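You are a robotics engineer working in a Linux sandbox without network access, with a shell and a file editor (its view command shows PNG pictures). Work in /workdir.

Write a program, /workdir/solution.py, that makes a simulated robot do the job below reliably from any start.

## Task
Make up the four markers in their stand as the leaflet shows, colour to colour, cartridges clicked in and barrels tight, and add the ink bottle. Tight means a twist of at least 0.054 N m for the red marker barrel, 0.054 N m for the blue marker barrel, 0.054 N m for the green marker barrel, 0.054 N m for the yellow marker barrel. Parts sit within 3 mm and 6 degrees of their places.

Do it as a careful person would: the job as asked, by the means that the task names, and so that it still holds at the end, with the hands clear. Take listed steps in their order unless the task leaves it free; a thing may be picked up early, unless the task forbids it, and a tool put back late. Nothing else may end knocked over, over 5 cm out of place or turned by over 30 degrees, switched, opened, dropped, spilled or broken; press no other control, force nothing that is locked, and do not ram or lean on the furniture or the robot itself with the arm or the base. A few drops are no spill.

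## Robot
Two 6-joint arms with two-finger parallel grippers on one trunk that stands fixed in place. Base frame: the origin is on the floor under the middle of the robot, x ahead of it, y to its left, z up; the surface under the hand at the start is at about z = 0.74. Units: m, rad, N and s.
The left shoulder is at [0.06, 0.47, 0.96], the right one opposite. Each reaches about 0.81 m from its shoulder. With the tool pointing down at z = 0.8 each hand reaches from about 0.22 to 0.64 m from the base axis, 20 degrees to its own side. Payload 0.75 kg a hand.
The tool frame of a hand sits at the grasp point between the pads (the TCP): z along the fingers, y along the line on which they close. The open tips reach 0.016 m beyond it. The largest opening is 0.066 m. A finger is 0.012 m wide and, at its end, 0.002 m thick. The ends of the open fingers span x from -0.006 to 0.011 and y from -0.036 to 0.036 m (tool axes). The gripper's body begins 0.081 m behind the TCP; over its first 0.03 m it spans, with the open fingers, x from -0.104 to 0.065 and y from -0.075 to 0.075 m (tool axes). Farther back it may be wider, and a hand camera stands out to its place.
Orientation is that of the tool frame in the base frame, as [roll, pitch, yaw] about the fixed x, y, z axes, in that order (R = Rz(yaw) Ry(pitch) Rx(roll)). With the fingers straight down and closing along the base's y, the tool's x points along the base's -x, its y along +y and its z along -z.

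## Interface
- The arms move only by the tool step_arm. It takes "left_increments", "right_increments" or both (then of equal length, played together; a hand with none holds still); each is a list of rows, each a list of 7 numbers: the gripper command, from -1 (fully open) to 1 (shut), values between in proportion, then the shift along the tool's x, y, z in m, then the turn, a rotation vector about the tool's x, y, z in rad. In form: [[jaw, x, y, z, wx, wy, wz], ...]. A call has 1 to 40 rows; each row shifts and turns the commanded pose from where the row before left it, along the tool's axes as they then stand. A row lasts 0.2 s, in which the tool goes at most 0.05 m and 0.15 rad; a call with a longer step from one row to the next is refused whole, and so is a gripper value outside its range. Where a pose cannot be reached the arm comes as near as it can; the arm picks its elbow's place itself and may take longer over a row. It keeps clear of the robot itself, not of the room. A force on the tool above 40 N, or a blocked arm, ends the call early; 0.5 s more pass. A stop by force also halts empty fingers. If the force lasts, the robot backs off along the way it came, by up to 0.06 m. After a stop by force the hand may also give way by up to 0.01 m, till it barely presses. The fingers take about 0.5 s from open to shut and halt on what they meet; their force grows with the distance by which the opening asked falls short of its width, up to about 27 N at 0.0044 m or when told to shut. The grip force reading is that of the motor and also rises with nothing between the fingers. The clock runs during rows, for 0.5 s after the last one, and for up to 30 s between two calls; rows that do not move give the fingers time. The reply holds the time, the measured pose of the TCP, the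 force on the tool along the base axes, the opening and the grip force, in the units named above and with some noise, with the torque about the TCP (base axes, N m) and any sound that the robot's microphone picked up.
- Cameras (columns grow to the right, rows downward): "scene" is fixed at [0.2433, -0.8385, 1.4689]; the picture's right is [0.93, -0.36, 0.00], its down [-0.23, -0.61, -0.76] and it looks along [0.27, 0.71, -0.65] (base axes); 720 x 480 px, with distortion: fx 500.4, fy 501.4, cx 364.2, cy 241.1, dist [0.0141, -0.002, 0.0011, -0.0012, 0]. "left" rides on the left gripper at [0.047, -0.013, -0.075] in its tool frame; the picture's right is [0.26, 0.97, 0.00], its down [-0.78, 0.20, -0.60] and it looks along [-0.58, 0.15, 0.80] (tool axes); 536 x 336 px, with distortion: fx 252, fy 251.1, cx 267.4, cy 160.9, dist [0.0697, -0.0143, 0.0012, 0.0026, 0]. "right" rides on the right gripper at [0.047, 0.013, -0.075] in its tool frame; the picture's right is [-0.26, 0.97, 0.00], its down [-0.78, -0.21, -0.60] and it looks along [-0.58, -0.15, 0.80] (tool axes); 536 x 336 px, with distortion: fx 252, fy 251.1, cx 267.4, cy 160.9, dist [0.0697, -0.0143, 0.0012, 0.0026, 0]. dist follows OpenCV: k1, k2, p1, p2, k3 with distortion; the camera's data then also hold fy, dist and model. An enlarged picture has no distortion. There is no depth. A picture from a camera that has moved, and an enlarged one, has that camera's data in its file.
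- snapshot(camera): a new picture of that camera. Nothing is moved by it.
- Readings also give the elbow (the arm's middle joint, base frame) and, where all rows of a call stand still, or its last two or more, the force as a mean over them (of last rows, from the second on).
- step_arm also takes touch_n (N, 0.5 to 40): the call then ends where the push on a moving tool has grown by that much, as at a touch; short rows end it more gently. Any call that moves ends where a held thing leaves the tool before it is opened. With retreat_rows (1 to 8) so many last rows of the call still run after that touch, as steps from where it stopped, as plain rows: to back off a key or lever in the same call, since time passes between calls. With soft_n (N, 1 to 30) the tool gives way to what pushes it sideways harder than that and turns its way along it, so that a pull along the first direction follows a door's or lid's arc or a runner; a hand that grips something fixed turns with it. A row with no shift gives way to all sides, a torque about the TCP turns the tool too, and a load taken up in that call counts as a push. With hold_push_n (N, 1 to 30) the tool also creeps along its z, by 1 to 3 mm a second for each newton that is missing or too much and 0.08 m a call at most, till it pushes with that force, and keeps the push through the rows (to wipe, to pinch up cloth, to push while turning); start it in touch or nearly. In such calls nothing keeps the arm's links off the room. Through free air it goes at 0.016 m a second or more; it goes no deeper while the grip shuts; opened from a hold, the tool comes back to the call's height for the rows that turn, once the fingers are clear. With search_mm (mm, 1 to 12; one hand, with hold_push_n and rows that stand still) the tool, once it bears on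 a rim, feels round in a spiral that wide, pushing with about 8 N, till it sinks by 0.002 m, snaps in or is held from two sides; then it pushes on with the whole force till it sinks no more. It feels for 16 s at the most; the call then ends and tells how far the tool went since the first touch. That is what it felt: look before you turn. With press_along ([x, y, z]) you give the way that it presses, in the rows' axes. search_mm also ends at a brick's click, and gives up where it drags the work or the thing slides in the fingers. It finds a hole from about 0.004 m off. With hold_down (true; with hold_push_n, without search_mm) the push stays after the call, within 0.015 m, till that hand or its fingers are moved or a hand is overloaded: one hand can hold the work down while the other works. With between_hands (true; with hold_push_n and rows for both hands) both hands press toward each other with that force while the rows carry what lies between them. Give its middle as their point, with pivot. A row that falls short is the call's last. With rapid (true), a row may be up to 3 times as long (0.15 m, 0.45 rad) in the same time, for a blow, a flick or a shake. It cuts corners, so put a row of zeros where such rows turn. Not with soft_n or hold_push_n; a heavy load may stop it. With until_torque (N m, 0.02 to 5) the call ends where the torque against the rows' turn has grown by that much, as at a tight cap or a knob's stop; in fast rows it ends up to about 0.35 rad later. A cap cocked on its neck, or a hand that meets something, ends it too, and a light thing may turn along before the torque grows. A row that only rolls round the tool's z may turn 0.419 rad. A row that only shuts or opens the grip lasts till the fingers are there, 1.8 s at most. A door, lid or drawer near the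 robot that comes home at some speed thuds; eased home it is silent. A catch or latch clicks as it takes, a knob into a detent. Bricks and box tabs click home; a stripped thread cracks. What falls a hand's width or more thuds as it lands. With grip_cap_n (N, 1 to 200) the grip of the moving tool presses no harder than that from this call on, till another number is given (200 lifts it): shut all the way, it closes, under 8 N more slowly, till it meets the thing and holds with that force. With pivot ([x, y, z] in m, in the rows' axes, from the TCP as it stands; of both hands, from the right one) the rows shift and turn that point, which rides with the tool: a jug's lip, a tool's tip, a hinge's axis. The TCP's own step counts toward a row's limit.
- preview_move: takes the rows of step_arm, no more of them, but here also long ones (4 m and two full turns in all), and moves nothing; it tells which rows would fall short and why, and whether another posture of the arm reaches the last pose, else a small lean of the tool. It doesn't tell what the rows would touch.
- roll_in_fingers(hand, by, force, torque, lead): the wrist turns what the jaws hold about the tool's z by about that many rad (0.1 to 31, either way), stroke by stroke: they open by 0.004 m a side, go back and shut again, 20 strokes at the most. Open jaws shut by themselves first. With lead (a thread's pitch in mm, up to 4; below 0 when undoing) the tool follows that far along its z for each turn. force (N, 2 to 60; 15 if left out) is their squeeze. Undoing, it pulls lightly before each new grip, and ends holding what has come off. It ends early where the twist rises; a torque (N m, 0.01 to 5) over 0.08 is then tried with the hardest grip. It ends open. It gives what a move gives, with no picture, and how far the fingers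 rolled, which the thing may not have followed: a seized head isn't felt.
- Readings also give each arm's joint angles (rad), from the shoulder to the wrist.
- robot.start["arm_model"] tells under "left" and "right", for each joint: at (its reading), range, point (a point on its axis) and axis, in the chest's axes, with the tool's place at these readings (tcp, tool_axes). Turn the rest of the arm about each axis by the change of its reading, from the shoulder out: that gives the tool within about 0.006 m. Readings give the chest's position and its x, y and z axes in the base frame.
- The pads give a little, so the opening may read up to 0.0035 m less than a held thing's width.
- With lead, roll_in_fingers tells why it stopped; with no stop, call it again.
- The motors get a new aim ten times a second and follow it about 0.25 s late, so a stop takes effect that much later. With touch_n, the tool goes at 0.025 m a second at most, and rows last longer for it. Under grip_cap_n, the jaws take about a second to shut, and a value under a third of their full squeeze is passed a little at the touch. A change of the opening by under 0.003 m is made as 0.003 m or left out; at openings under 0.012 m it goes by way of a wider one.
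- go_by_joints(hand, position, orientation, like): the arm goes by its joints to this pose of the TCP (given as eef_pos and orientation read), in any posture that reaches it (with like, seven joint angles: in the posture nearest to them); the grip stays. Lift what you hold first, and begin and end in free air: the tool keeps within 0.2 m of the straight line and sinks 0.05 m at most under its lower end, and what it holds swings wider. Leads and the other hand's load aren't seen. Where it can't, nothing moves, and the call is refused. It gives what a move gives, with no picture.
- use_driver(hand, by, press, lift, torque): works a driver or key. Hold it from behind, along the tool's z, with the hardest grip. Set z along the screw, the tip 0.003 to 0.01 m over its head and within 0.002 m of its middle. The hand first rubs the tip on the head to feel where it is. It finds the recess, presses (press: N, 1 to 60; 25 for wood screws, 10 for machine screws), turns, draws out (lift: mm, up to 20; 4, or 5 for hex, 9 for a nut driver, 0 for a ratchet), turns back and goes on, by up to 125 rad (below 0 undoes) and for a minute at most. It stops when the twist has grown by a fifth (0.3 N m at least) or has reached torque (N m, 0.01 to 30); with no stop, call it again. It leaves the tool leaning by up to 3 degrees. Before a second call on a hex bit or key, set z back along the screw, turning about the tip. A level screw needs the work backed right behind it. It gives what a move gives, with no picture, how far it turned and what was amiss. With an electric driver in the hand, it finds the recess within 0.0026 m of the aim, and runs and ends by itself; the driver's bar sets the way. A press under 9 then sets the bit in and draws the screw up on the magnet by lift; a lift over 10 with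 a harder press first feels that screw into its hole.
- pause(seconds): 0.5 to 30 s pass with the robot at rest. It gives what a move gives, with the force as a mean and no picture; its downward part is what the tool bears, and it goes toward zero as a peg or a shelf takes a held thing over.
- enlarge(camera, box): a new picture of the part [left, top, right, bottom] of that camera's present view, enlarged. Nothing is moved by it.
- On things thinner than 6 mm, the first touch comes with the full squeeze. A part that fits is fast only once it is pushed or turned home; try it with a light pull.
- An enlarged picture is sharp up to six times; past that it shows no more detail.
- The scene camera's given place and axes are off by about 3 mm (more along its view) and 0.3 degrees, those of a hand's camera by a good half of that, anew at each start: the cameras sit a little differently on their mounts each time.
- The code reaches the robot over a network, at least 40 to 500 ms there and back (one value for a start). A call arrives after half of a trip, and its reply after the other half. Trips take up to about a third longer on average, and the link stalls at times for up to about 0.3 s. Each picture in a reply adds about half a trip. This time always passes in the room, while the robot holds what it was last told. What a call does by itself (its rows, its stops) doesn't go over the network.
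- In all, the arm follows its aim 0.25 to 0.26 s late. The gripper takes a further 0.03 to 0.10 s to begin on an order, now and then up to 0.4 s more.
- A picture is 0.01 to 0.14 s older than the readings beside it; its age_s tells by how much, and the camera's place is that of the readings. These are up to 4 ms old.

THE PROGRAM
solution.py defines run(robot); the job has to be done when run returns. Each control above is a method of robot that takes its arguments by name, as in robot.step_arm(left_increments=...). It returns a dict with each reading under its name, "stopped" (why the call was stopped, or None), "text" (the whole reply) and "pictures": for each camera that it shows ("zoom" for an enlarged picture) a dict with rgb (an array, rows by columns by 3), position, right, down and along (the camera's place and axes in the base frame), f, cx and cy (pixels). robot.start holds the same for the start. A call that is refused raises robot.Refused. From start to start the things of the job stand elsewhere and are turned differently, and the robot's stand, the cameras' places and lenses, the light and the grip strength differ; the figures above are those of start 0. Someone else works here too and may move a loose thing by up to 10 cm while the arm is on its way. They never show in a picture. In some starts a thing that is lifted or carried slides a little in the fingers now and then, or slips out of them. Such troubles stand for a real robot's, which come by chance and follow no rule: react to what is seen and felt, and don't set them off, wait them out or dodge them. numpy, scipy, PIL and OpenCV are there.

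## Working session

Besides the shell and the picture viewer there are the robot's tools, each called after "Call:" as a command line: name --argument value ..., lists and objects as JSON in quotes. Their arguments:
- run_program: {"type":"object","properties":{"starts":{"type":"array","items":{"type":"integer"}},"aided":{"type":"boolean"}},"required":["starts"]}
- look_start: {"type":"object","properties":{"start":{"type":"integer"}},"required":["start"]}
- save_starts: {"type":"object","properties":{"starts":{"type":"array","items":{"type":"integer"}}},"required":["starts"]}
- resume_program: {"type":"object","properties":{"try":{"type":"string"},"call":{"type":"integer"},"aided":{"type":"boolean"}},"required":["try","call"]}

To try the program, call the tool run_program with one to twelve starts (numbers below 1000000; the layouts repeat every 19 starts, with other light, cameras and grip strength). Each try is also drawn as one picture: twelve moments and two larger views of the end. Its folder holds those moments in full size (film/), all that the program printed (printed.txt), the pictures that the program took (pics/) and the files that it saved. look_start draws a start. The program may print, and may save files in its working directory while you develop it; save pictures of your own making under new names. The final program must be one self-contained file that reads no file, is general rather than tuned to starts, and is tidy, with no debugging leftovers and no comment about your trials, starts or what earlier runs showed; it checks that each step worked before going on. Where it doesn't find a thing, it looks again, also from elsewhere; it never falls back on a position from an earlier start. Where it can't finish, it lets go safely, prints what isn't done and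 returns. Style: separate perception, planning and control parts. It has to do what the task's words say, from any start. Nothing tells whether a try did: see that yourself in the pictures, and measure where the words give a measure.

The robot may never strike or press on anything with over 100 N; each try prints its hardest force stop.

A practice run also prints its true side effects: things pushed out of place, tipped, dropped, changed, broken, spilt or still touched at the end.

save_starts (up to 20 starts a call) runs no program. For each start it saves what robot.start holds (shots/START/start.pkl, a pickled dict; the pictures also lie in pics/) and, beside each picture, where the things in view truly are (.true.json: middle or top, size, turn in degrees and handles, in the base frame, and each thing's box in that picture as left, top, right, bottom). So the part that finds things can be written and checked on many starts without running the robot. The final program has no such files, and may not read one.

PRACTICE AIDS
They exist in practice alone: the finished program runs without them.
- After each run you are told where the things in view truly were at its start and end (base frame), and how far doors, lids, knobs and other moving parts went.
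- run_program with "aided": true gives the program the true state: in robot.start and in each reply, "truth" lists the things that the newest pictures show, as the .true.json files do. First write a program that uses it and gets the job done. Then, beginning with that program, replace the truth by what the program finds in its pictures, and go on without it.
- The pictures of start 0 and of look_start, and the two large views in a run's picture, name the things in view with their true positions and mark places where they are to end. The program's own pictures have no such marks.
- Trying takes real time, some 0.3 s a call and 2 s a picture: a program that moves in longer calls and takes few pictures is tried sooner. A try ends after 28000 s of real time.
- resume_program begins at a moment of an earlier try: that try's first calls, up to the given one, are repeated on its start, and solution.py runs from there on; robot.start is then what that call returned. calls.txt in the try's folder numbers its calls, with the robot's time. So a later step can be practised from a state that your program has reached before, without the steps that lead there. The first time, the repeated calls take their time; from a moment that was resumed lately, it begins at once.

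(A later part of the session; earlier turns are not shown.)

```bash
cd /workdir; wc -l src/*.py exp/*.py tools/*.py; cat src/a_geom.py src/c_shapes.py
```

```text
   255 src/a_geom.py
   175 src/b_edges.py
   194 src/c_shapes.py
   219 src/d_find.py
    63 src/e_calib.py
   452 src/f_plan.py
   238 src/g_control.py
   235 src/h_hand.py
    49 exp/base1.py
   104 exp/base2.py
    20 exp/e1.py
    16 exp/e10.py
     8 exp/e11.py
    39 exp/e12.py
    18 exp/e13.py
    23 exp/e14.py
    17 exp/e15.py
    21 exp/e16.py
    20 exp/e17.py
    24 exp/e18.py
    11 exp/e19.py
    27 exp/e2.py
    14 exp/e20.py
    17 exp/e3.py
    25 exp/e4.py
    23 exp/e5.py
    24 exp/e6.py
    30 exp/e7.py
     5 exp/e8.py
    16 exp/e9.py
    25 tools/an2.py
    35 tools/an3.py
    17 tools/an4.py
    66 tools/an5.py
    24 tools/an6.py
    27 tools/an7.py
    30 tools/an8.py
    49 tools/dev.py
     7 tools/lay.py
    10 tools/m.py
    15 tools/mont.py
     9 tools/pic.py
    27 tools/sim.py
     4 tools/sub.py
    10 tools/t1.py
    19 tools/t10.py
    15 tools/t11.py
    21 tools/t12.py
     5 tools/t13.py
    16 tools/t2.py
    38 tools/t3.py
    18 tools/t4.py
    27 tools/t5.py
     6 tools/t6.py
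     7 tools/t7.py
     7 tools/t8.py
    14 tools/t9.py
    18 tools/top.py
     9 tools/truth.py
  2957 total
import copy
import itertools
import math

import cv2
import numpy as np
from scipy import ndimage
from scipy.optimize import least_squares
from scipy.spatial import cKDTree
from scipy.spatial.transform import Rotation

# ======================================================================
# Geometry
# ======================================================================

EX, EY, EZ = np.eye(3)
DOWN = np.diag([-1.0, 1.0, -1.0])


class Trouble(Exception):
    """A step didn't go as planned."""


def unit(v):
    v = np.asarray(v, float)
    return v / (np.linalg.norm(v, axis=-1, keepdims=True) + 1e-12)


def norm(v):
    return float(np.linalg.norm(v))


def wrap(angle, period=2 * math.pi):
    return (angle + period / 2) % period - period / 2


def rot(rotvec):
    return cv2.Rodrigues(np.asarray(rotvec, float).reshape(3, 1))[0]


def rotvec(R):
    return Rotation.from_matrix(R).as_rotvec()


def pose(R=None, p=None):
    T = np.eye(4)
    if R is not None:
        T[:3, :3] = R
    if p is not None:
        T[:3, 3] = p
    return T


def shift(x=0.0, y=0.0, z=0.0):
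    return pose(p=[x, y, z])


def turned(T, angle):
    return T @ pose(rot(EZ * angle))


def raised(T, height):
    return shift(z=height) @ T


def backed(T, distance):
    return T @ shift(z=-distance)


def inv(T):
    return pose(T[:3, :3].T, -T[:3, :3].T @ T[:3, 3])


def apply(T, points):
    return np.asarray(points, float) @ T[:3, :3].T + T[:3, 3]


def twist(step):
    """Small motion (three shifts, then a rotation vector) as a pose."""
    return pose(rot(step[3:]), step[:3])


def untwist(T):
    return np.concatenate([T[:3, 3], rotvec(T[:3, :3])])


def turn_between(a, b):
    """Shortest rotation that takes direction a to direction b."""
    a, b = unit(a), unit(b)
    axis = np.cross(a, b)
    return rot(unit(axis) * math.atan2(norm(axis), a @ b))


def heading(v):
    return math.atan2(v[1], v[0])


def flat(angle):
    return np.array([math.cos(angle), math.sin(angle), 0.0])


def ring(count, start=0.0):
    """Level directions, evenly spread."""
    angles = start + np.arange(count) * 2 * math.pi / count
    return np.column_stack([np.cos(angles), np.sin(angles), np.zeros(count)])


def angle_between(a, b):
    return math.acos(np.clip(unit(a) @ unit(b), -1, 1))


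def pointing(azimuth, tilt=0.0, spin=0.0):
    """Tool orientation: the fingers tilted from straight down toward an azimuth, the camera behind them at no spin."""
    return rot(EZ * azimuth) @ rot(-EY * tilt) @ DOWN @ rot(EZ * spin)


class View:
    """One picture with its camera; `frame` is the camera's pose (x right, y down, z along)."""

    def __init__(self, picture):
        axes = np.array([picture["right"], picture["down"], picture["along"]], float).T
        u, _, vt = np.linalg.svd(axes)
        self.frame = pose(u @ vt, picture["position"])
        self.focal = np.array([picture["f"], picture.get("fy", picture["f"])], float)
        self.centre = np.array([picture["cx"], picture["cy"]], float)
        self.dist = np.array(picture.get("dist", np.zeros(5)), float)
        self.rgb = np.asarray(picture["rgb"])[..., :3].astype(np.float32)
        self.size = np.array(self.rgb.shape[1::-1])
        self.hidden = np.zeros(self.rgb.shape[:2], np.float32)
        self.white = self.tool = self.joints = None
        self.maps = {}

    def project(self, points):
        """Pixels of points given in the camera's own axes."""
        depth = np.maximum(points[..., 2], 1e-3)
        x, y = points[..., 0] / depth, points[..., 1] / depth
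        k1, k2, p1, p2, _ = self.dist
        r2 = np.minimum(x * x + y * y, 2.5)
        gain = 1 + k1 * r2 + k2 * r2 * r2
        xd = x * gain + 2 * p1 * x * y + p2 * (r2 + 2 * x * x)
        yd = y * gain + p1 * (r2 + 2 * y * y) + 2 * p2 * x * y
        return np.stack([xd, yd], -1) * self.focal + self.centre

    def pixels(self, points):
        """Pixels of points given in the frame that `frame` is given in."""
        return self.project(apply(inv(self.frame), points))

    def rays(self, pixels):
        K = np.array([[self.focal[0], 0, self.centre[0]], [0, self.focal[1], self.centre[1]], [0, 0, 1]])
        pixels = np.asarray(pixels, float)
        xy = cv2.undistortPoints(pixels.reshape(-1, 1, 2), K, self.dist).reshape(-1, 2)
        rays = unit(np.column_stack([xy, np.ones(len(xy))])) @ self.frame[:3, :3].T
        return rays.reshape(pixels.shape[:-1] + (3,))

    def on_plane(self, pixels, height, normal=EZ):
        """Where the pixels' rays meet a plane whose normal points to the camera's side."""
        rays, origin = self.rays(pixels), self.frame[:3, 3]
        return origin + rays * ((height - origin @ normal) / np.minimum(rays @ normal, -1e-3))[..., None]

    def inside(self, pixels, margin=0.0):
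        return np.all((pixels >= margin) & (pixels <= self.size - 1 - margin), axis=-1)

    def sample(self, pixels, image=None):
        image = self.rgb if image is None else image
        pixels = np.asarray(pixels, np.float32)
        grid = pixels.reshape(-1, 1, 2) if pixels.ndim == 2 else pixels
        values = cv2.remap(image, grid[..., 0], grid[..., 1], cv2.INTER_LINEAR, borderMode=cv2.BORDER_REPLICATE)
        return values.reshape(pixels.shape[:-1] + image.shape[2:])


class Kinematics:
    """One arm: waist, shoulder, elbow and a spherical wrist. Joint angles are always those that the robot reads.

    `nominal` is the tool's pose as the robot believes it; `forward` and `inverse` deal in true poses, given the
    errors of the joints' zeros, of the arm's base and of the hand's seat on the wrist.
    """

    def __init__(self, model, chest):
        used = [0, 1, 3, 4, 5, 6]
        at = np.array(model["at"])[used]
        points = np.array(model["point"])[used] + chest
        self.limits = np.array(model["range"])[used]
        self.sense = float(np.sign(model["axis"][0][2]))
        self.shoulder = points[1]
        upper = points[2] - points[1]
        self.upper = norm(upper)
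        self.fore = norm(points[4] - points[2])
        self.hand = norm(np.array(model["tcp"]) + chest - points[4])
        self.crank = math.atan2(upper @ flat(self.sense * at[0]), upper[2]) - at[1]
        self.set_errors(np.zeros(18))

    def set_errors(self, errors):
        self.errors, self.zero_error = errors, errors[:6]
        self.base = pose(p=self.shoulder) @ twist(errors[6:12]) @ pose(p=-self.shoulder)
        self.seat = twist(errors[12:])

    def chain(self, q):
        """Elbow, wrist, the six joint axes and the tool's pose of a faultless arm."""
        s = self.sense
        waist = rot(EZ * s * q[0])
        elbow = self.shoulder + waist @ rot(EY * (q[1] + self.crank)) @ EZ * self.upper
        forearm = waist @ rot(EY * (q[1] + q[2]))
        wrist = elbow + forearm[:, 2] * self.fore
        rolled = forearm @ rot(EZ * s * q[3])
        R = rolled @ rot(EY * q[4]) @ rot(EZ * s * q[5])
        axes = np.array([s * EZ, waist[:, 1], waist[:, 1], s * forearm[:, 2], rolled[:, 1], s * R[:, 2]])
        return elbow, wrist, axes, pose(R, wrist + R[:, 2] * self.hand)

    def nominal(self, q):
        return self.chain(q)[3]

    def forward(self, q):
        return self.base @ self.nominal(q + self.zero_error) @ self.seat

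    def jacobian(self, q, point=(0.0, 0.0, 0.0), true=True):
        elbow, wrist, axes, T = self.chain(q + self.zero_error * true)
        pivots = np.array([self.shoulder, self.shoulder, elbow, wrist, wrist, wrist])
        return np.vstack([np.cross(axes, apply(T, point) - pivots).T, axes.T])

    def shoulder_load(self, q):
        """Torque of the arm's weight about the shoulder, in N m."""
        elbow, wrist, axes, T = self.chain(q)
        moment = 0.93 * (elbow - self.shoulder) + 0.77 * (wrist - self.shoulder) + 0.32 * (T[:3, 3] - self.shoulder)
        return float(np.cross(moment, -9.81 * EZ) @ axes[1])

    def inverse(self, T, margin=0.0):
        """Joint angles (elbow up, wrist bent down) for a tool pose, or None if they leave no such leeway."""
        s, T = self.sense, inv(self.base) @ T @ inv(self.seat)
        d = T[:3, 3] - T[:3, 2] * self.hand - self.shoulder
        bend = (d @ d - self.upper ** 2 - self.fore ** 2) / (2 * self.upper * self.fore)
        if abs(bend) > 1:
            return None
        bend = math.acos(bend)
        lean = math.atan2(math.hypot(d[0], d[1]), d[2]) - math.atan2(
            self.fore * math.sin(bend), self.upper + self.fore * math.cos(bend))
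        W = (rot(EZ * heading(d)) @ rot(EY * (lean + bend))).T @ T[:3, :3]
        q = np.array([s * heading(d), lean - self.crank, bend + self.crank, s * math.atan2(W[1, 2], W[0, 2]),
                      math.acos(np.clip(W[2, 2], -1, 1)), s * math.atan2(W[2, 1], -W[2, 0])]) - self.zero_error
        return q if self.leeway(q) > margin else None

    def leeway(self, q):
        """How far the joints are from their ends, from a stretched elbow and from a straight wrist."""
        least = q + np.minimum(self.zero_error, 0)
        return min(*(q - self.limits[:, 0] - 0.03), *(self.limits[:, 1] - 0.03 - q),
                   0.5 * (least[2] - self.crank - 0.15), least[4] - 0.15)

    def line(self, start, goal, step=0.02, turn=0.12):
        """Joint angles along a straight line of the tool."""
        move, spin = goal[:3, 3] - start[:3, 3], rotvec(start[:3, :3].T @ goal[:3, :3])
        count = max(1, math.ceil(max(norm(move) / step, norm(spin) / turn)))
        path = [self.inverse(pose(start[:3, :3] @ rot(spin * k / count), start[:3, 3] + move * k / count), -0.02)
                for k in range(1, count + 1)]
        if any(q is None for q in path):
            raise Trouble("a pose is out of reach")
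        return path

# ======================================================================
# Perception: the shapes of the things
# ======================================================================

STAND_HALF = (0.138, 0.045)
STAND_HEIGHT = 0.040
SOCKET_X = dict(zip(COLOURS, (-0.104, -0.052, 0.0, 0.052)))
SOCKET_APOTHEM = 0.0086
RECESS_X, RECESS_RADIUS = 0.106, 0.0188
LABEL_Y, LABEL_HALF = -0.029, (0.016, 0.008)


def stand_outline(eye, filled=()):
    """The stand, origin in the middle of its top, x from the red socket to the bottle's recess."""
    outline = Outline()
    for colour, x in SOCKET_X.items():
        centre = np.array([x, LABEL_Y, 0.0002])
        for sign in (-1, 1):
            middle = centre + sign * EY * LABEL_HALF[1]
            outline.add_line(middle - EX * 0.013, middle + EX * 0.013, -sign * EY, colour, 0.002, tag=f"label y{sign}")
            middle = centre + sign * EX * LABEL_HALF[0]
            outline.add_line(middle - EY * 0.005, middle + EY * 0.005, -sign * EX, colour, 0.001, tag=f"label x{sign}")
        if colour not in filled:
            for k in range(6):
                out = flat(math.pi / 6 + k * math.pi / 3)
                middle, half = np.array([x, 0, -0.0004]) + out * SOCKET_APOTHEM, np.cross(EZ, out) * 0.0035
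                outline.add_line(middle - half, middle + half, -out, "shade", 0.002, 0.3, tag=f"socket{k}")
    if "bottle" not in filled:
        out = ring(30)
        outline.add([RECESS_X, 0, -0.0004] + out * RECESS_RADIUS, np.cross(EZ, out), -out, "shade", 0.3, tag="recess")
    for axis, other, half, length in ((EX, EY, *STAND_HALF), (EY, EX, *STAND_HALF[::-1])):
        for sign in (-1, 1):
            out, run = sign * axis, other * (length - 0.006)
            if eye @ out < half:
                middle = out * (half - 0.0005) - EZ * 0.0003
                outline.add_line(middle - run, middle + run, -out, "wood", 0.004, tag=f"rim{out[:2]}")
            elif eye @ out > half + 0.15 * eye[2]:
                middle = out * half - EZ * 0.0345
                outline.add_line(middle - run, middle + run, EZ, "wood", 0.006, 0.3, tag=f"foot{out[:2]}")
    return outline


class Turned:
    """A part that is round or six-sided about its z axis, which points up once it is in place.

    Each row of the profile (in mm, from the bottom's middle round to the top's) holds the height, the radius, the
    number of sides (0 if round) and the material from there to the next row; "own" is the part's colour.
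    """

    def __init__(self, kind, profile, bore=0.0):
        self.kind, self.bore = kind, bore
        self.z, self.r = (np.array([row[k] for row in profile]) / 1000 for k in (0, 1))
        self.sides, self.materials = ([row[k] for row in profile] for k in (2, 3))
        self.length, self.radius = self.z.max(), self.r.max()
        self.normals = unit(np.column_stack([np.diff(self.z), -np.diff(self.r)]))
        outer = self.r / np.where(self.sides, math.cos(math.pi / 6), 1)
        self.cylinders = np.array([[self.z[k], self.z[k + 1], max(outer[k:k + 2])]
                                   for k in range(len(profile) - 1) if self.z[k + 1] - self.z[k] > 0.0005])

    def contains(self, points):
        z = points[..., 2]
        row = np.clip(np.searchsorted(self.z, z) - 1, 0, len(self.z) - 1)
        angle = np.arctan2(points[..., 1], points[..., 0])
        out = np.hypot(points[..., 0], points[..., 1])
        out = out * np.where(np.array(self.sides)[row], np.cos(angle % (math.pi / 3) - math.pi / 6), 1)
        return (z > 0) & (z < self.length) & (out < np.interp(z, self.z, self.r) - 0.0002)

    def hull(self, margin=0.0):
        """Points all round the part."""
        return np.vstack([ring(8) * (radius + margin) + EZ * z for low, high, radius in self.cylinders
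                          for z in np.linspace(low - margin, high + margin, int((high - low) / 0.008) + 2)])

    def outline(self, eye, colour=None, span=(-1.0, 1.0), outline=None):
        """The visible silhouette and colour boundaries between two heights."""
        found = Outline()
        materials = [colour if material == "own" else material for material in self.materials]
        for k in range(len(self.normals)):
            self.add_flanks(found, eye, k, materials[k])
            if k and self.r[k] > 0.002:
                self.add_rim(found, eye, k, materials[k - 1], materials[k])
        if self.bore and eye[2] > self.length + 0.5 * norm(eye[:2]):
            out = ring(20)
            found.add(out * self.bore + EZ * (self.length - 0.0005), np.cross(EZ, out), -out, "shade", 0.5, "bore")
        columns = found.arrays()
        points = columns[0]
        sight = points[:, None] + unit(eye - points)[:, None] * np.linspace(0.001, 0.03, 16)[:, None]
        keep = ~self.contains(sight).any(1) & (points[:, 2] >= span[0]) & (points[:, 2] <= span[1])
        outline = Outline() if outline is None else outline
        outline.parts.append([column[keep] for column in columns])
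        return outline

    def add_flanks(self, outline, eye, k, material):
        (z0, z1), (r0, r1), (across, up) = self.z[k:k + 2], self.r[k:k + 2], self.normals[k]
        if z1 - z0 < 0.003 or material is None:
            return
        if self.sides[k]:
            facing = across * (ring(6, math.pi / 6) @ eye - r0) + up * (eye[2] - z0) > 0
            outs = ring(6)[facing != np.roll(facing, 1)] / math.cos(math.pi / 6)
            for out in ring(6)[facing & np.roll(facing, 1)] / math.cos(math.pi / 6):
                outline.add_line(out * r0 + EZ * z0, out * r1 + EZ * z1, np.cross(EZ, out), "crease", 0.003, 0.7, "crease")
        else:
            cosine = (r0 - up / across * (eye[2] - z0)) / (norm(eye[:2]) + 1e-9)
            outs = [flat(heading(eye) + sign * math.acos(cosine)) for sign in (-1, 1) if abs(cosine) < 0.95]
        for out in outs:
            outline.add_line(out * r0 + EZ * z0, out * r1 + EZ * z1, -out, material, 0.0015, tag=f"flank{k}")

    def add_rim(self, outline, eye, k, below, above):
        out = ring(36, math.pi / 36)
        face = ring(6, math.pi / 6).repeat(6, axis=0) if self.sides[k] else out
        points = out * (self.r[k] / np.sum(out * face, 1))[:, None] + EZ * self.z[k]
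        seen = [np.sum((face * across + EZ * up) * (eye - points), 1) > 0 for across, up in self.normals[k - 1:k + 1]]
        for side, material, other, sign in ((0, below, above, -1), (1, above, below, 1)):
            if material is not None:
                boundary = other == "white" and material != "white"
                pick = seen[side] & (~seen[1 - side] | boundary)
                across, up = self.normals[k - 1 + side]
                outline.add(points[pick], np.cross(EZ, face[pick]), sign * (EZ * across - face[pick] * up), material,
                            min(1.0, self.r[k] / 0.008), f"rim{k}")


NIB = Turned("nib unit", [
    (0, 0, 0, "own"), (0, 0.75, 0, "own"), (6.5, 2.5, 0, "own"), (8, 2.5, 0, "white"), (8, 2.9, 0, "white"),
    (14.5, 5.0, 0, "white"), (18, 5.0, 0, "own"), (18, 6.9, 6, "own"), (19.4, 8.2, 6, "own"), (42, 8.2, 6, "own"),
    (42, 7.0, 0, "white"), (50.5, 7.0, 0, "white"), (50.9, 6.6, 0, "white"), (50.9, 0, 0, None)], bore=0.005)
NIB_POINT = 0.018   # how far the point stands out from the six-sided body
CARTRIDGE = Turned("ink cartridge", [
    (0, 0, 0, "white"), (0, 4.0, 0, "white"), (0.8, 4.7, 0, "white"), (12, 4.7, 0, "own"), (61, 4.7, 0, "own"),
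    (62, 3.8, 0, "own"), (62, 0, 0, None)])
BARREL = Turned("marker barrel", [
    (0, 0, 0, "own"), (0, 9.4, 0, "own"), (61.8, 9.5, 0, "white"), (68.2, 9.5, 0, "own"), (80.7, 9.5, 0, "own"),
    (82, 8.2, 0, "own"), (82, 0, 0, None)])
BOTTLE = Turned("ink bottle", [
    (0, 0, 0, "dark"), (0, 16.5, 0, "dark"), (1.5, 17.8, 0, "dark"), (40, 17.8, 0, "dark"), (44, 15.8, 0, "dark"),
    (48.5, 10.6, 0, "white"), (62, 10.6, 0, "white"), (63, 10, 0, "white"), (63, 0, 0, None)])
COLLAR = Turned("collar", [
    (0, 0, 0, "pale wood"), (0, 10, 0, "pale wood"), (19, 10, 0, "pale wood"), (19, 0, 0, None)], bore=0.0056)

BOARD_HALF, BOARD_HEIGHT = (0.16, 0.13), 0.008


def board_outline(eye):
    """The blue top of a parts board, origin in its middle."""
    outline = Outline()
    for axis, other, half, length in ((EX, EY, *BOARD_HALF), (EY, EX, *BOARD_HALF[::-1])):
        for out in (axis, -axis):
            outline.add_line(out * half - other * length, out * half + other * length, -out, "mat", 0.008, tag=f"{out[:2]}")
    return outline


FULL_OPENING = 0.066
TIP_Z, TIP_X = 0.0174, (-0.0017, 0.0080)
PAD = np.array([0.003, 0.0, 0.013])   # the point of the tool at which things are pinched
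FINGER_SPREAD = {"camera side": 0.205, "far side": 0.36, "back": 0.42, "pad": 0.10}


def finger_outline(eye, opening):
    """The straight edges at the ends of the two fingers, in the tool frame."""
    outline = Outline()
    for side in (-1, 1):
        near = np.array([TIP_X[1], side * opening / 2, TIP_Z + 0.0002])
        far = np.array([TIP_X[0], side * opening / 2, TIP_Z - 0.0002])
        if side * eye[1] < opening / 2 - 0.004:
            outline.add_line(near + 0.15 * (far - near), near + 0.85 * (far - near), side * EY, "shade", 0.0008)
            run = unit([-FINGER_SPREAD["far side"], side * FINGER_SPREAD["pad"], -1])
            outline.add_line(far + run * 0.003, far + run * 0.04, side * EY, "shade", 0.002)
        run = unit([FINGER_SPREAD["camera side"], side * FINGER_SPREAD["back"], -1])
        start = near + side * EY * 0.0019
        outline.add_line(start + run * 0.002, start + run * 0.022, -EX, "shade", 0.001)
    return outline


def finger_corners(opening, side, length=0.05):
    """Corners of the wedge that one finger's last part fills."""
    corners = []
    for h in (0.0, length):
        for x in (TIP_X[0] - FINGER_SPREAD["far side"] * h, TIP_X[1] + FINGER_SPREAD["camera side"] * h):
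            for y in (FINGER_SPREAD["pad"] * h, 0.002 + FINGER_SPREAD["back"] * h):
                corners.append([x, side * (opening / 2 + y), TIP_Z - h])
    return np.array(corners)


def finger_mask(view, tool, opening):
    """Pixels that the fingers of the hand at `tool` cover in a picture, with a small rim."""
    mask = np.zeros(view.rgb.shape[:2], np.uint8)
    for side in (-1, 1):
        knuckle = [[x, side * (opening / 2 + y), z] for x, z in ((0.031, -0.050), (0.024, -0.037), (0.0, -0.037),
                   (-0.025, -0.07), (0.01, -0.07)) for y in (0.006, 0.033)]
        for corners in (finger_corners(opening, side, 0.07), np.array(knuckle)):
            pixels = np.clip(view.pixels(apply(tool, corners)), -4000, 4000)
            cv2.fillConvexPoly(mask, cv2.convexHull(np.round(pixels).astype(np.int32)), 1)
    rim = 2 * int(2 + view.focal[0] / 250) + 1
    return cv2.dilate(mask, np.ones((rim, rim), np.uint8)).astype(np.float32)
```

```bash
cd /workdir; cat src/g_control.py src/h_hand.py
```

```text
# ======================================================================
# Control: one arm, with its joints' friction and zero errors made up for
# ======================================================================

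STIFFNESS = np.array([43.0, 265.0, 227.0, 10.0, 37.0, 10.0])   # N m per rad
JOINT_STEP = np.array([0.07, 0.07, 0.09, 0.14, 0.14, 0.14])    # rad per row in free air
STILL = [0.0] * 6


class Link:
    """The robot's controls, with the newest readings and the sounds heard kept at hand."""

    def __init__(self, robot):
        self.robot, self.state, self.heard = robot, robot.start, ""

    def call(self, control, **arguments):
        try:
            reply = getattr(self.robot, control)(**arguments)
        except self.robot.Refused as refusal:
            raise Trouble(f"{control} was refused ({refusal})") from refusal
        if "time_s" in reply:
            self.state = reply
        self.heard += " ".join(line for line in reply["text"].splitlines() if "sound" in line.lower())
        return reply


class Arm:
    """Moves one hand. All poses are true ones: the readings, corrected by the arm's calibration."""

    def __init__(self, link, name, kinematics):
        self.link, self.name, self.kin = link, name, kinematics
        self.lens = View(link.state["pictures"][name])
        self.given_mount = inv(self.read_pose()) @ self.lens.frame
        self.mount = self.given_mount
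        self.white = None
        self.jaw = -1.0
        self.sense, self.free_excess = np.ones(6), np.zeros(6)
        self.aim, self.aim_known = self.read_joints(), False

    # ---- readings

    def reading(self, key):
        return self.link.state[f"{self.name}_{key}"]

    def read_pose(self):
        return pose(Rotation.from_euler("xyz", self.reading("orientation")).as_matrix(), self.reading("eef_pos"))

    def read_joints(self, read=None):
        """The coarse joint readings, sharpened by the finer reading of the tool's pose."""
        q = np.array(self.reading("joint angles"), float)[[0, 1, 3, 4, 5, 6]]
        model, read = self.kin.nominal(q), self.read_pose() if read is None else read
        scale = np.array([1e4] * 3 + [2e3] * 3)
        gap = np.concatenate([read[:3, 3] - model[:3, 3], rotvec(read[:3, :3] @ model[:3, :3].T)]) * scale
        J = self.kin.jacobian(q, true=False) * scale[:, None]
        return q + np.linalg.solve(J.T @ J + np.eye(6) * 1e6, J.T @ gap)

    @property
    def joints(self):
        return self.read_joints()

    @property
    def tool(self):
        return self.kin.forward(self.joints)

    @property
    def opening(self):
        return float(self.reading("gripper_width"))

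    def blank_view(self, tool):
        """What the camera would take in with the tool at a pose."""
        view = copy.copy(self.lens)
        view.frame = tool @ self.mount
        view.hidden = finger_mask(view, tool, self.opening)
        return view

    def look(self, at=None, zoom=1.0):
        """A picture of the hand's camera, enlarged about the points `at` if they are given."""
        if at is None:
            picture = self.link.call("snapshot", camera=self.name)["pictures"][self.name]
        else:
            whole = self.blank_view(self.tool)
            pixels = whole.pixels(np.reshape(at, (-1, 3)))
            size = whole.size / np.clip(min(zoom, *(whole.size / (np.ptp(pixels, axis=0) + 1e-6))), 1.0, 6.0)
            corner = np.clip((pixels.min(0) + pixels.max(0) - size) / 2, 0, whole.size - size)
            box = [int(value) for value in (*corner, *(corner + size))]
            picture = self.link.call("enlarge", camera=self.name, box=box)["pictures"]["zoom"]
        view = View(picture)
        view.joints = self.read_joints(view.frame @ inv(self.given_mount))
        view.tool = self.kin.forward(view.joints)
        view.frame = view.tool @ self.mount
        view.hidden = finger_mask(view, view.tool, self.opening)
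        view.white = white_of(view) if self.white is None else self.white
        return view

    # ---- joint motion

    def friction(self, q):
        """Middle and half width of the band by which each joint's aim leads its reading."""
        load = self.kin.shoulder_load(q)
        return (np.array([0, -1 - 2.7 * load, -7.5, 0, 0, 0]) / 1000,
                np.array([2.0, 10 + 1.4 * abs(load), 7.5, 3.2, 4.0, 3.0]) / 1000)

    def lead(self, q, sense):
        middle, half = self.friction(q)
        return middle + half * sense

    def excess(self):
        """By how much each joint lags behind its aim beyond what its friction explains."""
        middle, half = self.friction(self.joints)
        lag = self.aim - self.joints - middle
        return lag - np.clip(lag, -half, half)

    def strained(self):
        """Whether the joints lag more than they last did in free air, as when the hand bears on something."""
        return bool(np.any(np.abs(self.excess() - self.free_excess) > [0.015, 0.009, 0.009, 0.025, 0.02, 0.03]))

    def send(self, aims, rest=1, **options):
        """Play joint aims as rows, then rest. Returns whether the rows ran to their end."""
        rows, last, planned = [], self.kin.nominal(self.aim), self.aim
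        for aim in aims:
            step = untwist(inv(last) @ self.kin.nominal(aim))
            parts = int(max(norm(step[:3]) / 0.046, norm(step[3:]) / 0.142)) + 1
            for k in range(1, parts + 1):
                following = self.kin.nominal(planned + (aim - planned) * k / parts)
                rows.append(untwist(inv(last) @ following).tolist())
                last = following
            planned = aim
        rows = [[self.jaw] + row for row in rows + [STILL] * rest]
        for first in range(0, len(rows), 40):
            reply = self.link.call("step_arm", **{f"{self.name}_increments": rows[first:first + 40]}, **options)
            if reply["stopped"] or "out of reach" in reply["text"]:
                self.lose_aim()
                return False
        self.aim = planned
        return True

    def lose_aim(self):
        """After a stop the commanded pose is only known to lie near the measured one."""
        self.aim, self.aim_known = self.read_joints(), False

    def reset_aim(self):
        """In free air, set the commanded pose to a known one where the hand stands."""
        self.sense = np.zeros(6)
        aim = self.read_joints() + self.lead(self.joints, self.sense)
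        T = self.kin.nominal(aim)
        self.link.call("go_by_joints", hand=self.name, position=T[:3, 3].tolist(), like=np.insert(aim, 2, 0).tolist(),
                       orientation=Rotation.from_matrix(T[:3, :3]).as_euler("xyz").tolist())
        self.aim, self.aim_known = aim, True

    def follow(self, path, rest=1, **options):
        """Run through joint angles, each joint's aim leading by its friction."""
        start, sense = self.joints, self.sense
        offset = self.aim - self.read_joints() - self.lead(start, sense)
        aims, anchor = [], start
        for q in path:
            moved = np.abs(q - anchor) > 0.0005
            sense, anchor = np.where(moved, np.sign(q - anchor), sense), np.where(moved, q, anchor)
            if self.aim_known:
                offset = offset * np.where((sense != self.sense) | (np.abs(q - start) > 0.03), 0.0, 1.0)
            aims.append(q + self.lead(q, sense) + offset)
        self.sense = sense
        return self.send(aims, rest, **options)

    def swing(self, *stations):
        """Go through free air by straight lines in the joints' angles."""
        if not self.aim_known:
            self.reset_aim()
        path = [self.joints]
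        for q in stations:
            here, count = path[-1], int(np.abs((q - path[-1]) / JOINT_STEP).max()) + 1
            path += [here + (q - here) * k / count for k in range(1, count + 1)]
        if not self.follow(path[1:]):
            raise Trouble(f"the {self.name} arm was stopped on its way")

    def glide(self, goal, step=0.02, **options):
        """Move the tool along a straight line."""
        return self.follow(self.kin.line(self.tool, goal, step), **options)

    def settle(self, goal, point=(0.0, 0.0, 0.0), tolerance=(0.0008, 0.0008, 0.0015), turn=0.02, tries=5, free=True):
        """Nudge the joints that serve best until a point of the tool is at its goal. Returns what is left.

        Unless the hand is known to be `free`, it gives up on feeling something in its way.
        """
        scale = 1 / np.concatenate([tolerance, np.full(3, turn)])
        for attempt in range(tries + 1):
            q = self.joints
            T = self.kin.forward(q)
            gap = np.concatenate([apply(goal, point) - apply(T, point), rotvec(goal[:3, :3] @ T[:3, :3].T)])
            there = max(norm(gap[:2] * scale[:2]), abs(gap[2] * scale[2]), norm(gap[3:]) / turn) < 1
            if free:
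                self.free_excess = self.excess()
            if there or attempt == tries or self.strained():
                return gap[:3]
            J = self.kin.jacobian(q, point) * scale[:, None]
            step = best_nudge(J, gap * scale, self.sense, self.friction(q)[1])
            sense = np.where(step != 0, np.sign(step), self.sense)
            self.send([self.aim + step + 0.8 * (self.lead(q, sense) - self.lead(q, self.sense))])
            self.sense = sense

    def push(self, force, point, steps=4, rest=1):
        """Bear on what the tool touches at a point with a force, by aiming each joint beyond where it stands."""
        q = self.joints
        torque = self.kin.jacobian(q, point)[:3].T @ force
        self.sense = np.where(np.abs(torque) > 0.002 * STIFFNESS, np.sign(torque), 0.0)
        goal = q + self.lead(q, self.sense) + torque / STIFFNESS
        return self.send([self.aim + (goal - self.aim) * (k + 1) / steps for k in range(steps)], rest)

    def feel(self, direction, force, rows=3, **options):
        """Let the robot press along a direction by its own sense of force; returns its account of that."""
        reply = self.link.call("step_arm", **{f"{self.name}_increments": [[self.jaw] + STILL] * rows}, hold_push_n=force,
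                               press_along=(self.tool[:3, :3].T @ direction).tolist(), **options)
        self.lose_aim()
        return reply["text"]

    def relax(self, steps=3):
        """Take the strain out of the joints, leaving the hand where it is."""
        return self.push(np.zeros(3), PAD, steps)

    def grip(self, opening, rest=1, **options):
        self.jaw = float(np.clip(1 - 2 * opening / FULL_OPENING, -1, 1))
        return self.send([], rest, **options)


def best_nudge(J, gap, sense, band):
    """The joint steps that close a gap best, given that each joint moved, and more so one reversed, lands unsurely."""
    best, lowest = np.zeros(6), math.inf
    for used in itertools.product((False, True), repeat=6):
        used = np.array(used)
        if used.any():
            step = np.zeros(6)
            step[used] = np.linalg.solve(J[:, used].T @ J[:, used] + np.eye(used.sum()) * 400, J[:, used].T @ gap)
            unsure = used * (0.0015 + 0.2 * band * (step * sense < 0))
            cost = np.sum((J @ step - gap) ** 2) + np.sum((J * unsure) ** 2)
            if cost < lowest:
                best, lowest = step, cost
    return best


# ======================================================================
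# Control: an arm at work in the scene, looking, taking and putting
# ======================================================================


GENTLE_GRIP, FULL_GRIP = 5, 200


class Hand:
    """An arm with its camera in the scene. `held` is the part in its fingers, `grasp` that part's pose in the tool."""

    def __init__(self, arm, scene):
        self.arm, self.kin, self.scene = arm, arm.kin, scene
        self.side = float(np.sign(arm.kin.shoulder[1]))
        self.held = self.grasp = self.partner = None

    # ---- getting about

    def points(self):
        points = hand_points(self.arm.opening)
        return points if self.held is None else np.vstack([points, apply(self.grasp, self.held.shape.hull())])

    def go(self, goal):
        """Go through free air to a tool pose or to joint angles."""
        q = self.kin.inverse(goal) if goal.ndim == 2 else goal
        others = arm_points(self.partner.kin, self.partner.arm.joints, self.partner.points())
        stations = None if q is None else route(self.kin, self.scene, self.arm.joints, q, self.points(), others)
        if stations is None:
            raise Trouble(f"no free way for the {self.arm.name} arm")
        self.arm.swing(*stations)

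    def park(self):
        home = self.kin.inverse(pose(pointing(0.0), [0.3, self.side * 0.55, 1.0]))
        if effort(home, self.arm.joints) > 0.1:
            self.go(home)

    def best_lookout(self, poses, points):
        """Of some tool poses, the free one that shows the most of some points; earlier ones win a tie."""
        hand, scores = self.points(), []
        for rank, T in enumerate(poses):
            free = self.kin.inverse(T, 0.03) is not None and self.scene.clearance(apply(T, hand)) > 0.012
            scores.append(in_sight(self.arm.blank_view(T), points) - 0.01 * rank if free else -math.inf)
        if max(scores) < 0:
            raise Trouble("no free place to look from")
        return poses[int(np.argmax(scores))]

    # ---- looking

    def look_at(self, target, distance=0.28, unlike=()):
        """A picture of a place from the handiest viewpoint whose camera isn't near any of those in `unlike`."""
        options = viewpoints(self.kin, self.arm.mount, self.scene, target, [distance, 1.3 * distance], self.points())
        if not options:
            return None

        def cost(q):
            eye = (self.kin.forward(q) @ self.arm.mount)[:3, 3]
            crowding = sum(max(0.0, 1 - norm(eye - view.frame[:3, 3]) / 0.15) for view in unlike)
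            return effort(q, self.arm.joints) + 8 * norm(eye - target) + 3 * crowding + 3 * angle_between(eye - target, EZ)

        self.go(min(options, key=cost))
        return self.arm.look()

    def stand_in(self, view, slack=0.004):
        """The stand's exact pose in a picture, if it is about where it was; the scene learns of it."""
        scene = self.scene
        things = [(part.shape, part.T) for part in scene.things() if part.in_stand]
        things += [(self.held.shape, view.tool @ self.grasp)] if self.held else []
        reach = slack * view.focal[0] / norm(view.frame[:3, 3] - scene.stand[:3, 3])
        fit = fit_outline([hiding(view, things)], lambda eye: stand_outline(eye, scene.filled()), scene.stand,
                          [slack, slack, 0.002, 0.008, 0.008, 5 * slack], (2 * reach + 4, reach + 3, 4, 3, 2))
        dbg("stand", view, fit, scene.stand)
        if fit.support < 0.45 or fit.count < 60:
            return None
        scene.put_stand(fit.T)
        return fit.T

    def check_held(self):
        """See how the held part sits in the fingers."""
        part, arm = self.held, self.arm
        if arm.opening > 0.004:
            view = arm.look(apply(arm.tool @ self.grasp, part.shape.hull(0.01)), 4.0)
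            fit = find_held(view, part.shape, part.colour, self.grasp)
            dbg("held", view, fit, view.tool @ self.grasp, part)
            if fit.support > 0.35:
                self.grasp = inv(view.tool) @ fit.T
                return
        else:
            self.held = None
        raise Trouble(f"the {part.name} isn't held as it should be")

    def inspect(self, part, tool):
        """Look closely at a loose part and its neighbours, with the hand turned as it will take it."""
        arm, scene = self.arm, self.scene
        around = apply(part.T, part.shape.hull(0.008))
        offsets = [(x, 0.0, -back) for back in (0.06, 0.09, 0.13) for x in (0.02, 0.0, 0.04)]
        self.go(self.best_lookout([tool @ shift(*offset) for offset in offsets], around))
        view = arm.look(apply(part.T, part.shape.hull(0.03)), 3.0)
        fits = find_parts(view, part.shape, part.colour, scene.floors_near, lambda point: norm(point - part.middle) < 0.06)
        dbg("inspect", view, fits[0] if fits else None, part.T, part)
        if not fits or fits[0].support < 0.55 or norm(apply(fits[0].T, EZ * part.shape.length / 2) - part.middle) > 0.012:
            part.T = None
            raise Trouble(f"the {part.name} isn't where it was")
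        scene.rest(part, fits[0].T, close=True)
        for other in scene.things():
            if other is not part and not other.in_stand and norm(other.middle - part.middle) < 0.08:
                fit = fit_part([view], other.shape, other.colour, other.T, (0.004, 0.001, 0.02), 0.005)
                if fit.support > 0.6 and fit.count > 20:
                    scene.rest(other, fit.T)
        scene.add_collars(find_collars(view, scene.on_board))

    # ---- taking and letting go

    def take(self, part, pick):
        """Close in along the fingers, pinch the part and lift it."""
        arm, tool = self.arm, pick.tool
        arm.grip(pick.opening)
        self.go(backed(tool, 0.04))
        arm.glide(backed(tool, 0.02), 0.01)
        arm.settle(backed(tool, 0.02), PAD, (0.0008, 0.0008, 0.003), tries=3)
        sheathed = part.shape is CARTRIDGE and part.upright
        if sheathed:   # come to it from below, so that no joint has to reverse while it is drawn out of its collar
            arm.glide(raised(tool, -0.005), 0.006)
        arm.glide(tool, 0.006)
        gap = arm.settle(tool, PAD, (0.001, 0.001, 0.004) if sheathed else (0.0015, 0.0015, 0.001), 0.04, tries=3, free=False)
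        dbg("take", arm, tool)
        if norm(gap) > (0.006 if sheathed else 0.004):
            self.withdraw(0.04)
            raise Trouble(f"the fingers didn't get to the {part.name}")
        arm.grip(0.0, 2, grip_cap_n=GENTLE_GRIP if pick.leave is not None else FULL_GRIP)
        dbg("shut", arm, tool)
        was, part.T, part.in_stand = part.T, None, False
        self.held, self.grasp = part, inv(arm.tool) @ was
        up = raised(arm.tool, GRIPS[part.shape][3])
        arm.glide(up, 0.006)
        dbg("lifted", arm, up)

    def receive(self):
        """Take over the part that the other hand holds."""
        giver, arm, part = self.partner, self.arm, self.partner.held
        way = best_handover(giver.kin, self.kin, self.scene, part, giver.grasp)
        if way is None:
            raise Trouble(f"the {part.name} can't be handed over as it is held")
        _, giving, grasp = way
        arm.grip(2 * part.shape.radius + MEETING_SLACK)
        giver.go(backed(giving, 0.06))
        self.go(backed(giving @ giver.grasp @ inv(grasp), 0.08))
        giver.arm.glide(giving)
        giver.check_held()
        T = giver.arm.tool @ giver.grasp
        for back in (0.04, 0.022):
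            arm.glide(backed(T @ inv(grasp), back), 0.01)
            view = arm.look(apply(T, part.shape.hull(0.008)), 4.0)
            view.hidden = np.maximum(view.hidden, finger_mask(view, giver.arm.tool, giver.arm.opening))
            fit = fit_part([view], part.shape, part.colour, T, (0.002, 0.002, 0.015), 0.004, (-1, 1))
            dbg("meet", view, fit, T, part)
            if fit.support > 0.5:
                T = fit.T
        tool = T @ inv(grasp)
        arm.settle(backed(tool, 0.02), PAD, tries=3)
        arm.glide(tool, 0.006)
        gap = arm.settle(tool, PAD, (0.001, 0.001, 0.001), 0.04, tries=3, free=False)
        dbg("receive", arm, tool)
        arm.grip(0.0, 2, grip_cap_n=FULL_GRIP)
        dbg("shut", arm, tool)
        self.held, self.grasp = part, inv(arm.tool) @ T
        giver.let_go()
        giver.withdraw(0.07)
        self.check_held()

    def put_down(self, T):
        """Leave the held part on the table or a board."""
        part, arm, tool = self.held, self.arm, raised(T, 0.0007) @ inv(self.grasp)
        self.go(raised(tool, 0.03))
        arm.glide(tool, 0.006)
        arm.settle(tool, PAD, (0.004, 0.004, 0.001), 0.06, tries=2, free=False)
        left = arm.tool @ self.grasp
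        self.let_go()
        self.scene.rest(part, left)
        self.withdraw(0.03)

    def let_go(self, slack=0.01):
        self.arm.grip(self.arm.opening + slack, 3)
        self.held = None

    def withdraw(self, distance):
        self.arm.glide(backed(self.arm.tool, distance), 0.01)

    # ---- putting a part into the stand

    def approach_seat(self):
        """Bring the held part to just over its seat, checking on the way that the stand is where it was."""
        part, scene = self.held, self.scene
        seating = best_seating(self.kin, scene, part, self.grasp)
        if seating is None:
            raise Trouble(f"the {part.name} can't be put in as it is held")
        over = raised(seating[1], entry_height(part.shape) + HOVER)
        turn = inv(scene.stand) @ seating[1] @ self.grasp
        ahead = unit((over @ self.arm.mount)[:3, 2] * [1, 1, 0])
        poses = [pose(p=EZ * up - ahead * back) @ over for up in (0.03, 0.05, 0.015) for back in (0.0, 0.04, 0.08, 0.12)]
        marks = apply(scene.stand, [[x, y, 0] for x in np.linspace(-0.12, 0.12, 7) for y in (-0.035, 0.0, 0.035)])
        self.go(self.best_lookout(poses, marks))
        if self.stand_in(self.arm.look(), 0.006) is None:
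            raise Trouble("the stand isn't where it was")
        self.go(raised(scene.stand @ turn @ inv(self.grasp), entry_height(part.shape) + HOVER + 0.008))
        return turn

    def align(self, turn, height, tolerance=0.0007):
        """With the held part at a height over its seat, see both and steer the one over the other."""
        part, arm, scene = self.held, self.arm, self.scene
        foot = apply(self.grasp, EZ * (NIB_POINT if part.shape is NIB else 0.0))
        goal = raised(scene.stand @ turn, height) @ inv(self.grasp)
        arm.glide(goal, 0.005)
        stand = self.stand_in(arm.look(), 0.003)
        if stand is None:
            raise Trouble("the stand isn't where it was")
        goal = raised(stand @ turn, height) @ inv(self.grasp)
        gap = arm.settle(goal, foot, (tolerance, tolerance, 0.003), 0.025)
        dbg("align", arm, goal)
        return goal

    def insert(self, force):
        """Put the held part into its seat, feeling for the way in. Returns how far short of the seat it ended."""
        part, arm = self.held, self.arm
        turn = self.approach_seat()
        goal = self.align(turn, entry_height(part.shape) + HOVER)
        seated = raised(goal, -entry_height(part.shape) - HOVER)
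        if part.shape is NIB:
            goal = raised(goal, -NIB_POINT - 0.001)
            arm.glide(goal, 0.004)
            arm.settle(goal, apply(self.grasp, EZ * NIB_POINT), (0.0008, 0.0008, 0.003), tries=3, free=False)
        text = arm.feel(-EZ, force, search_mm=3)
        dbg("felt", arm, seated);dbg("said", said(text))
        return (arm.tool @ self.grasp)[2, 3] - (seated @ self.grasp)[2, 3]
```

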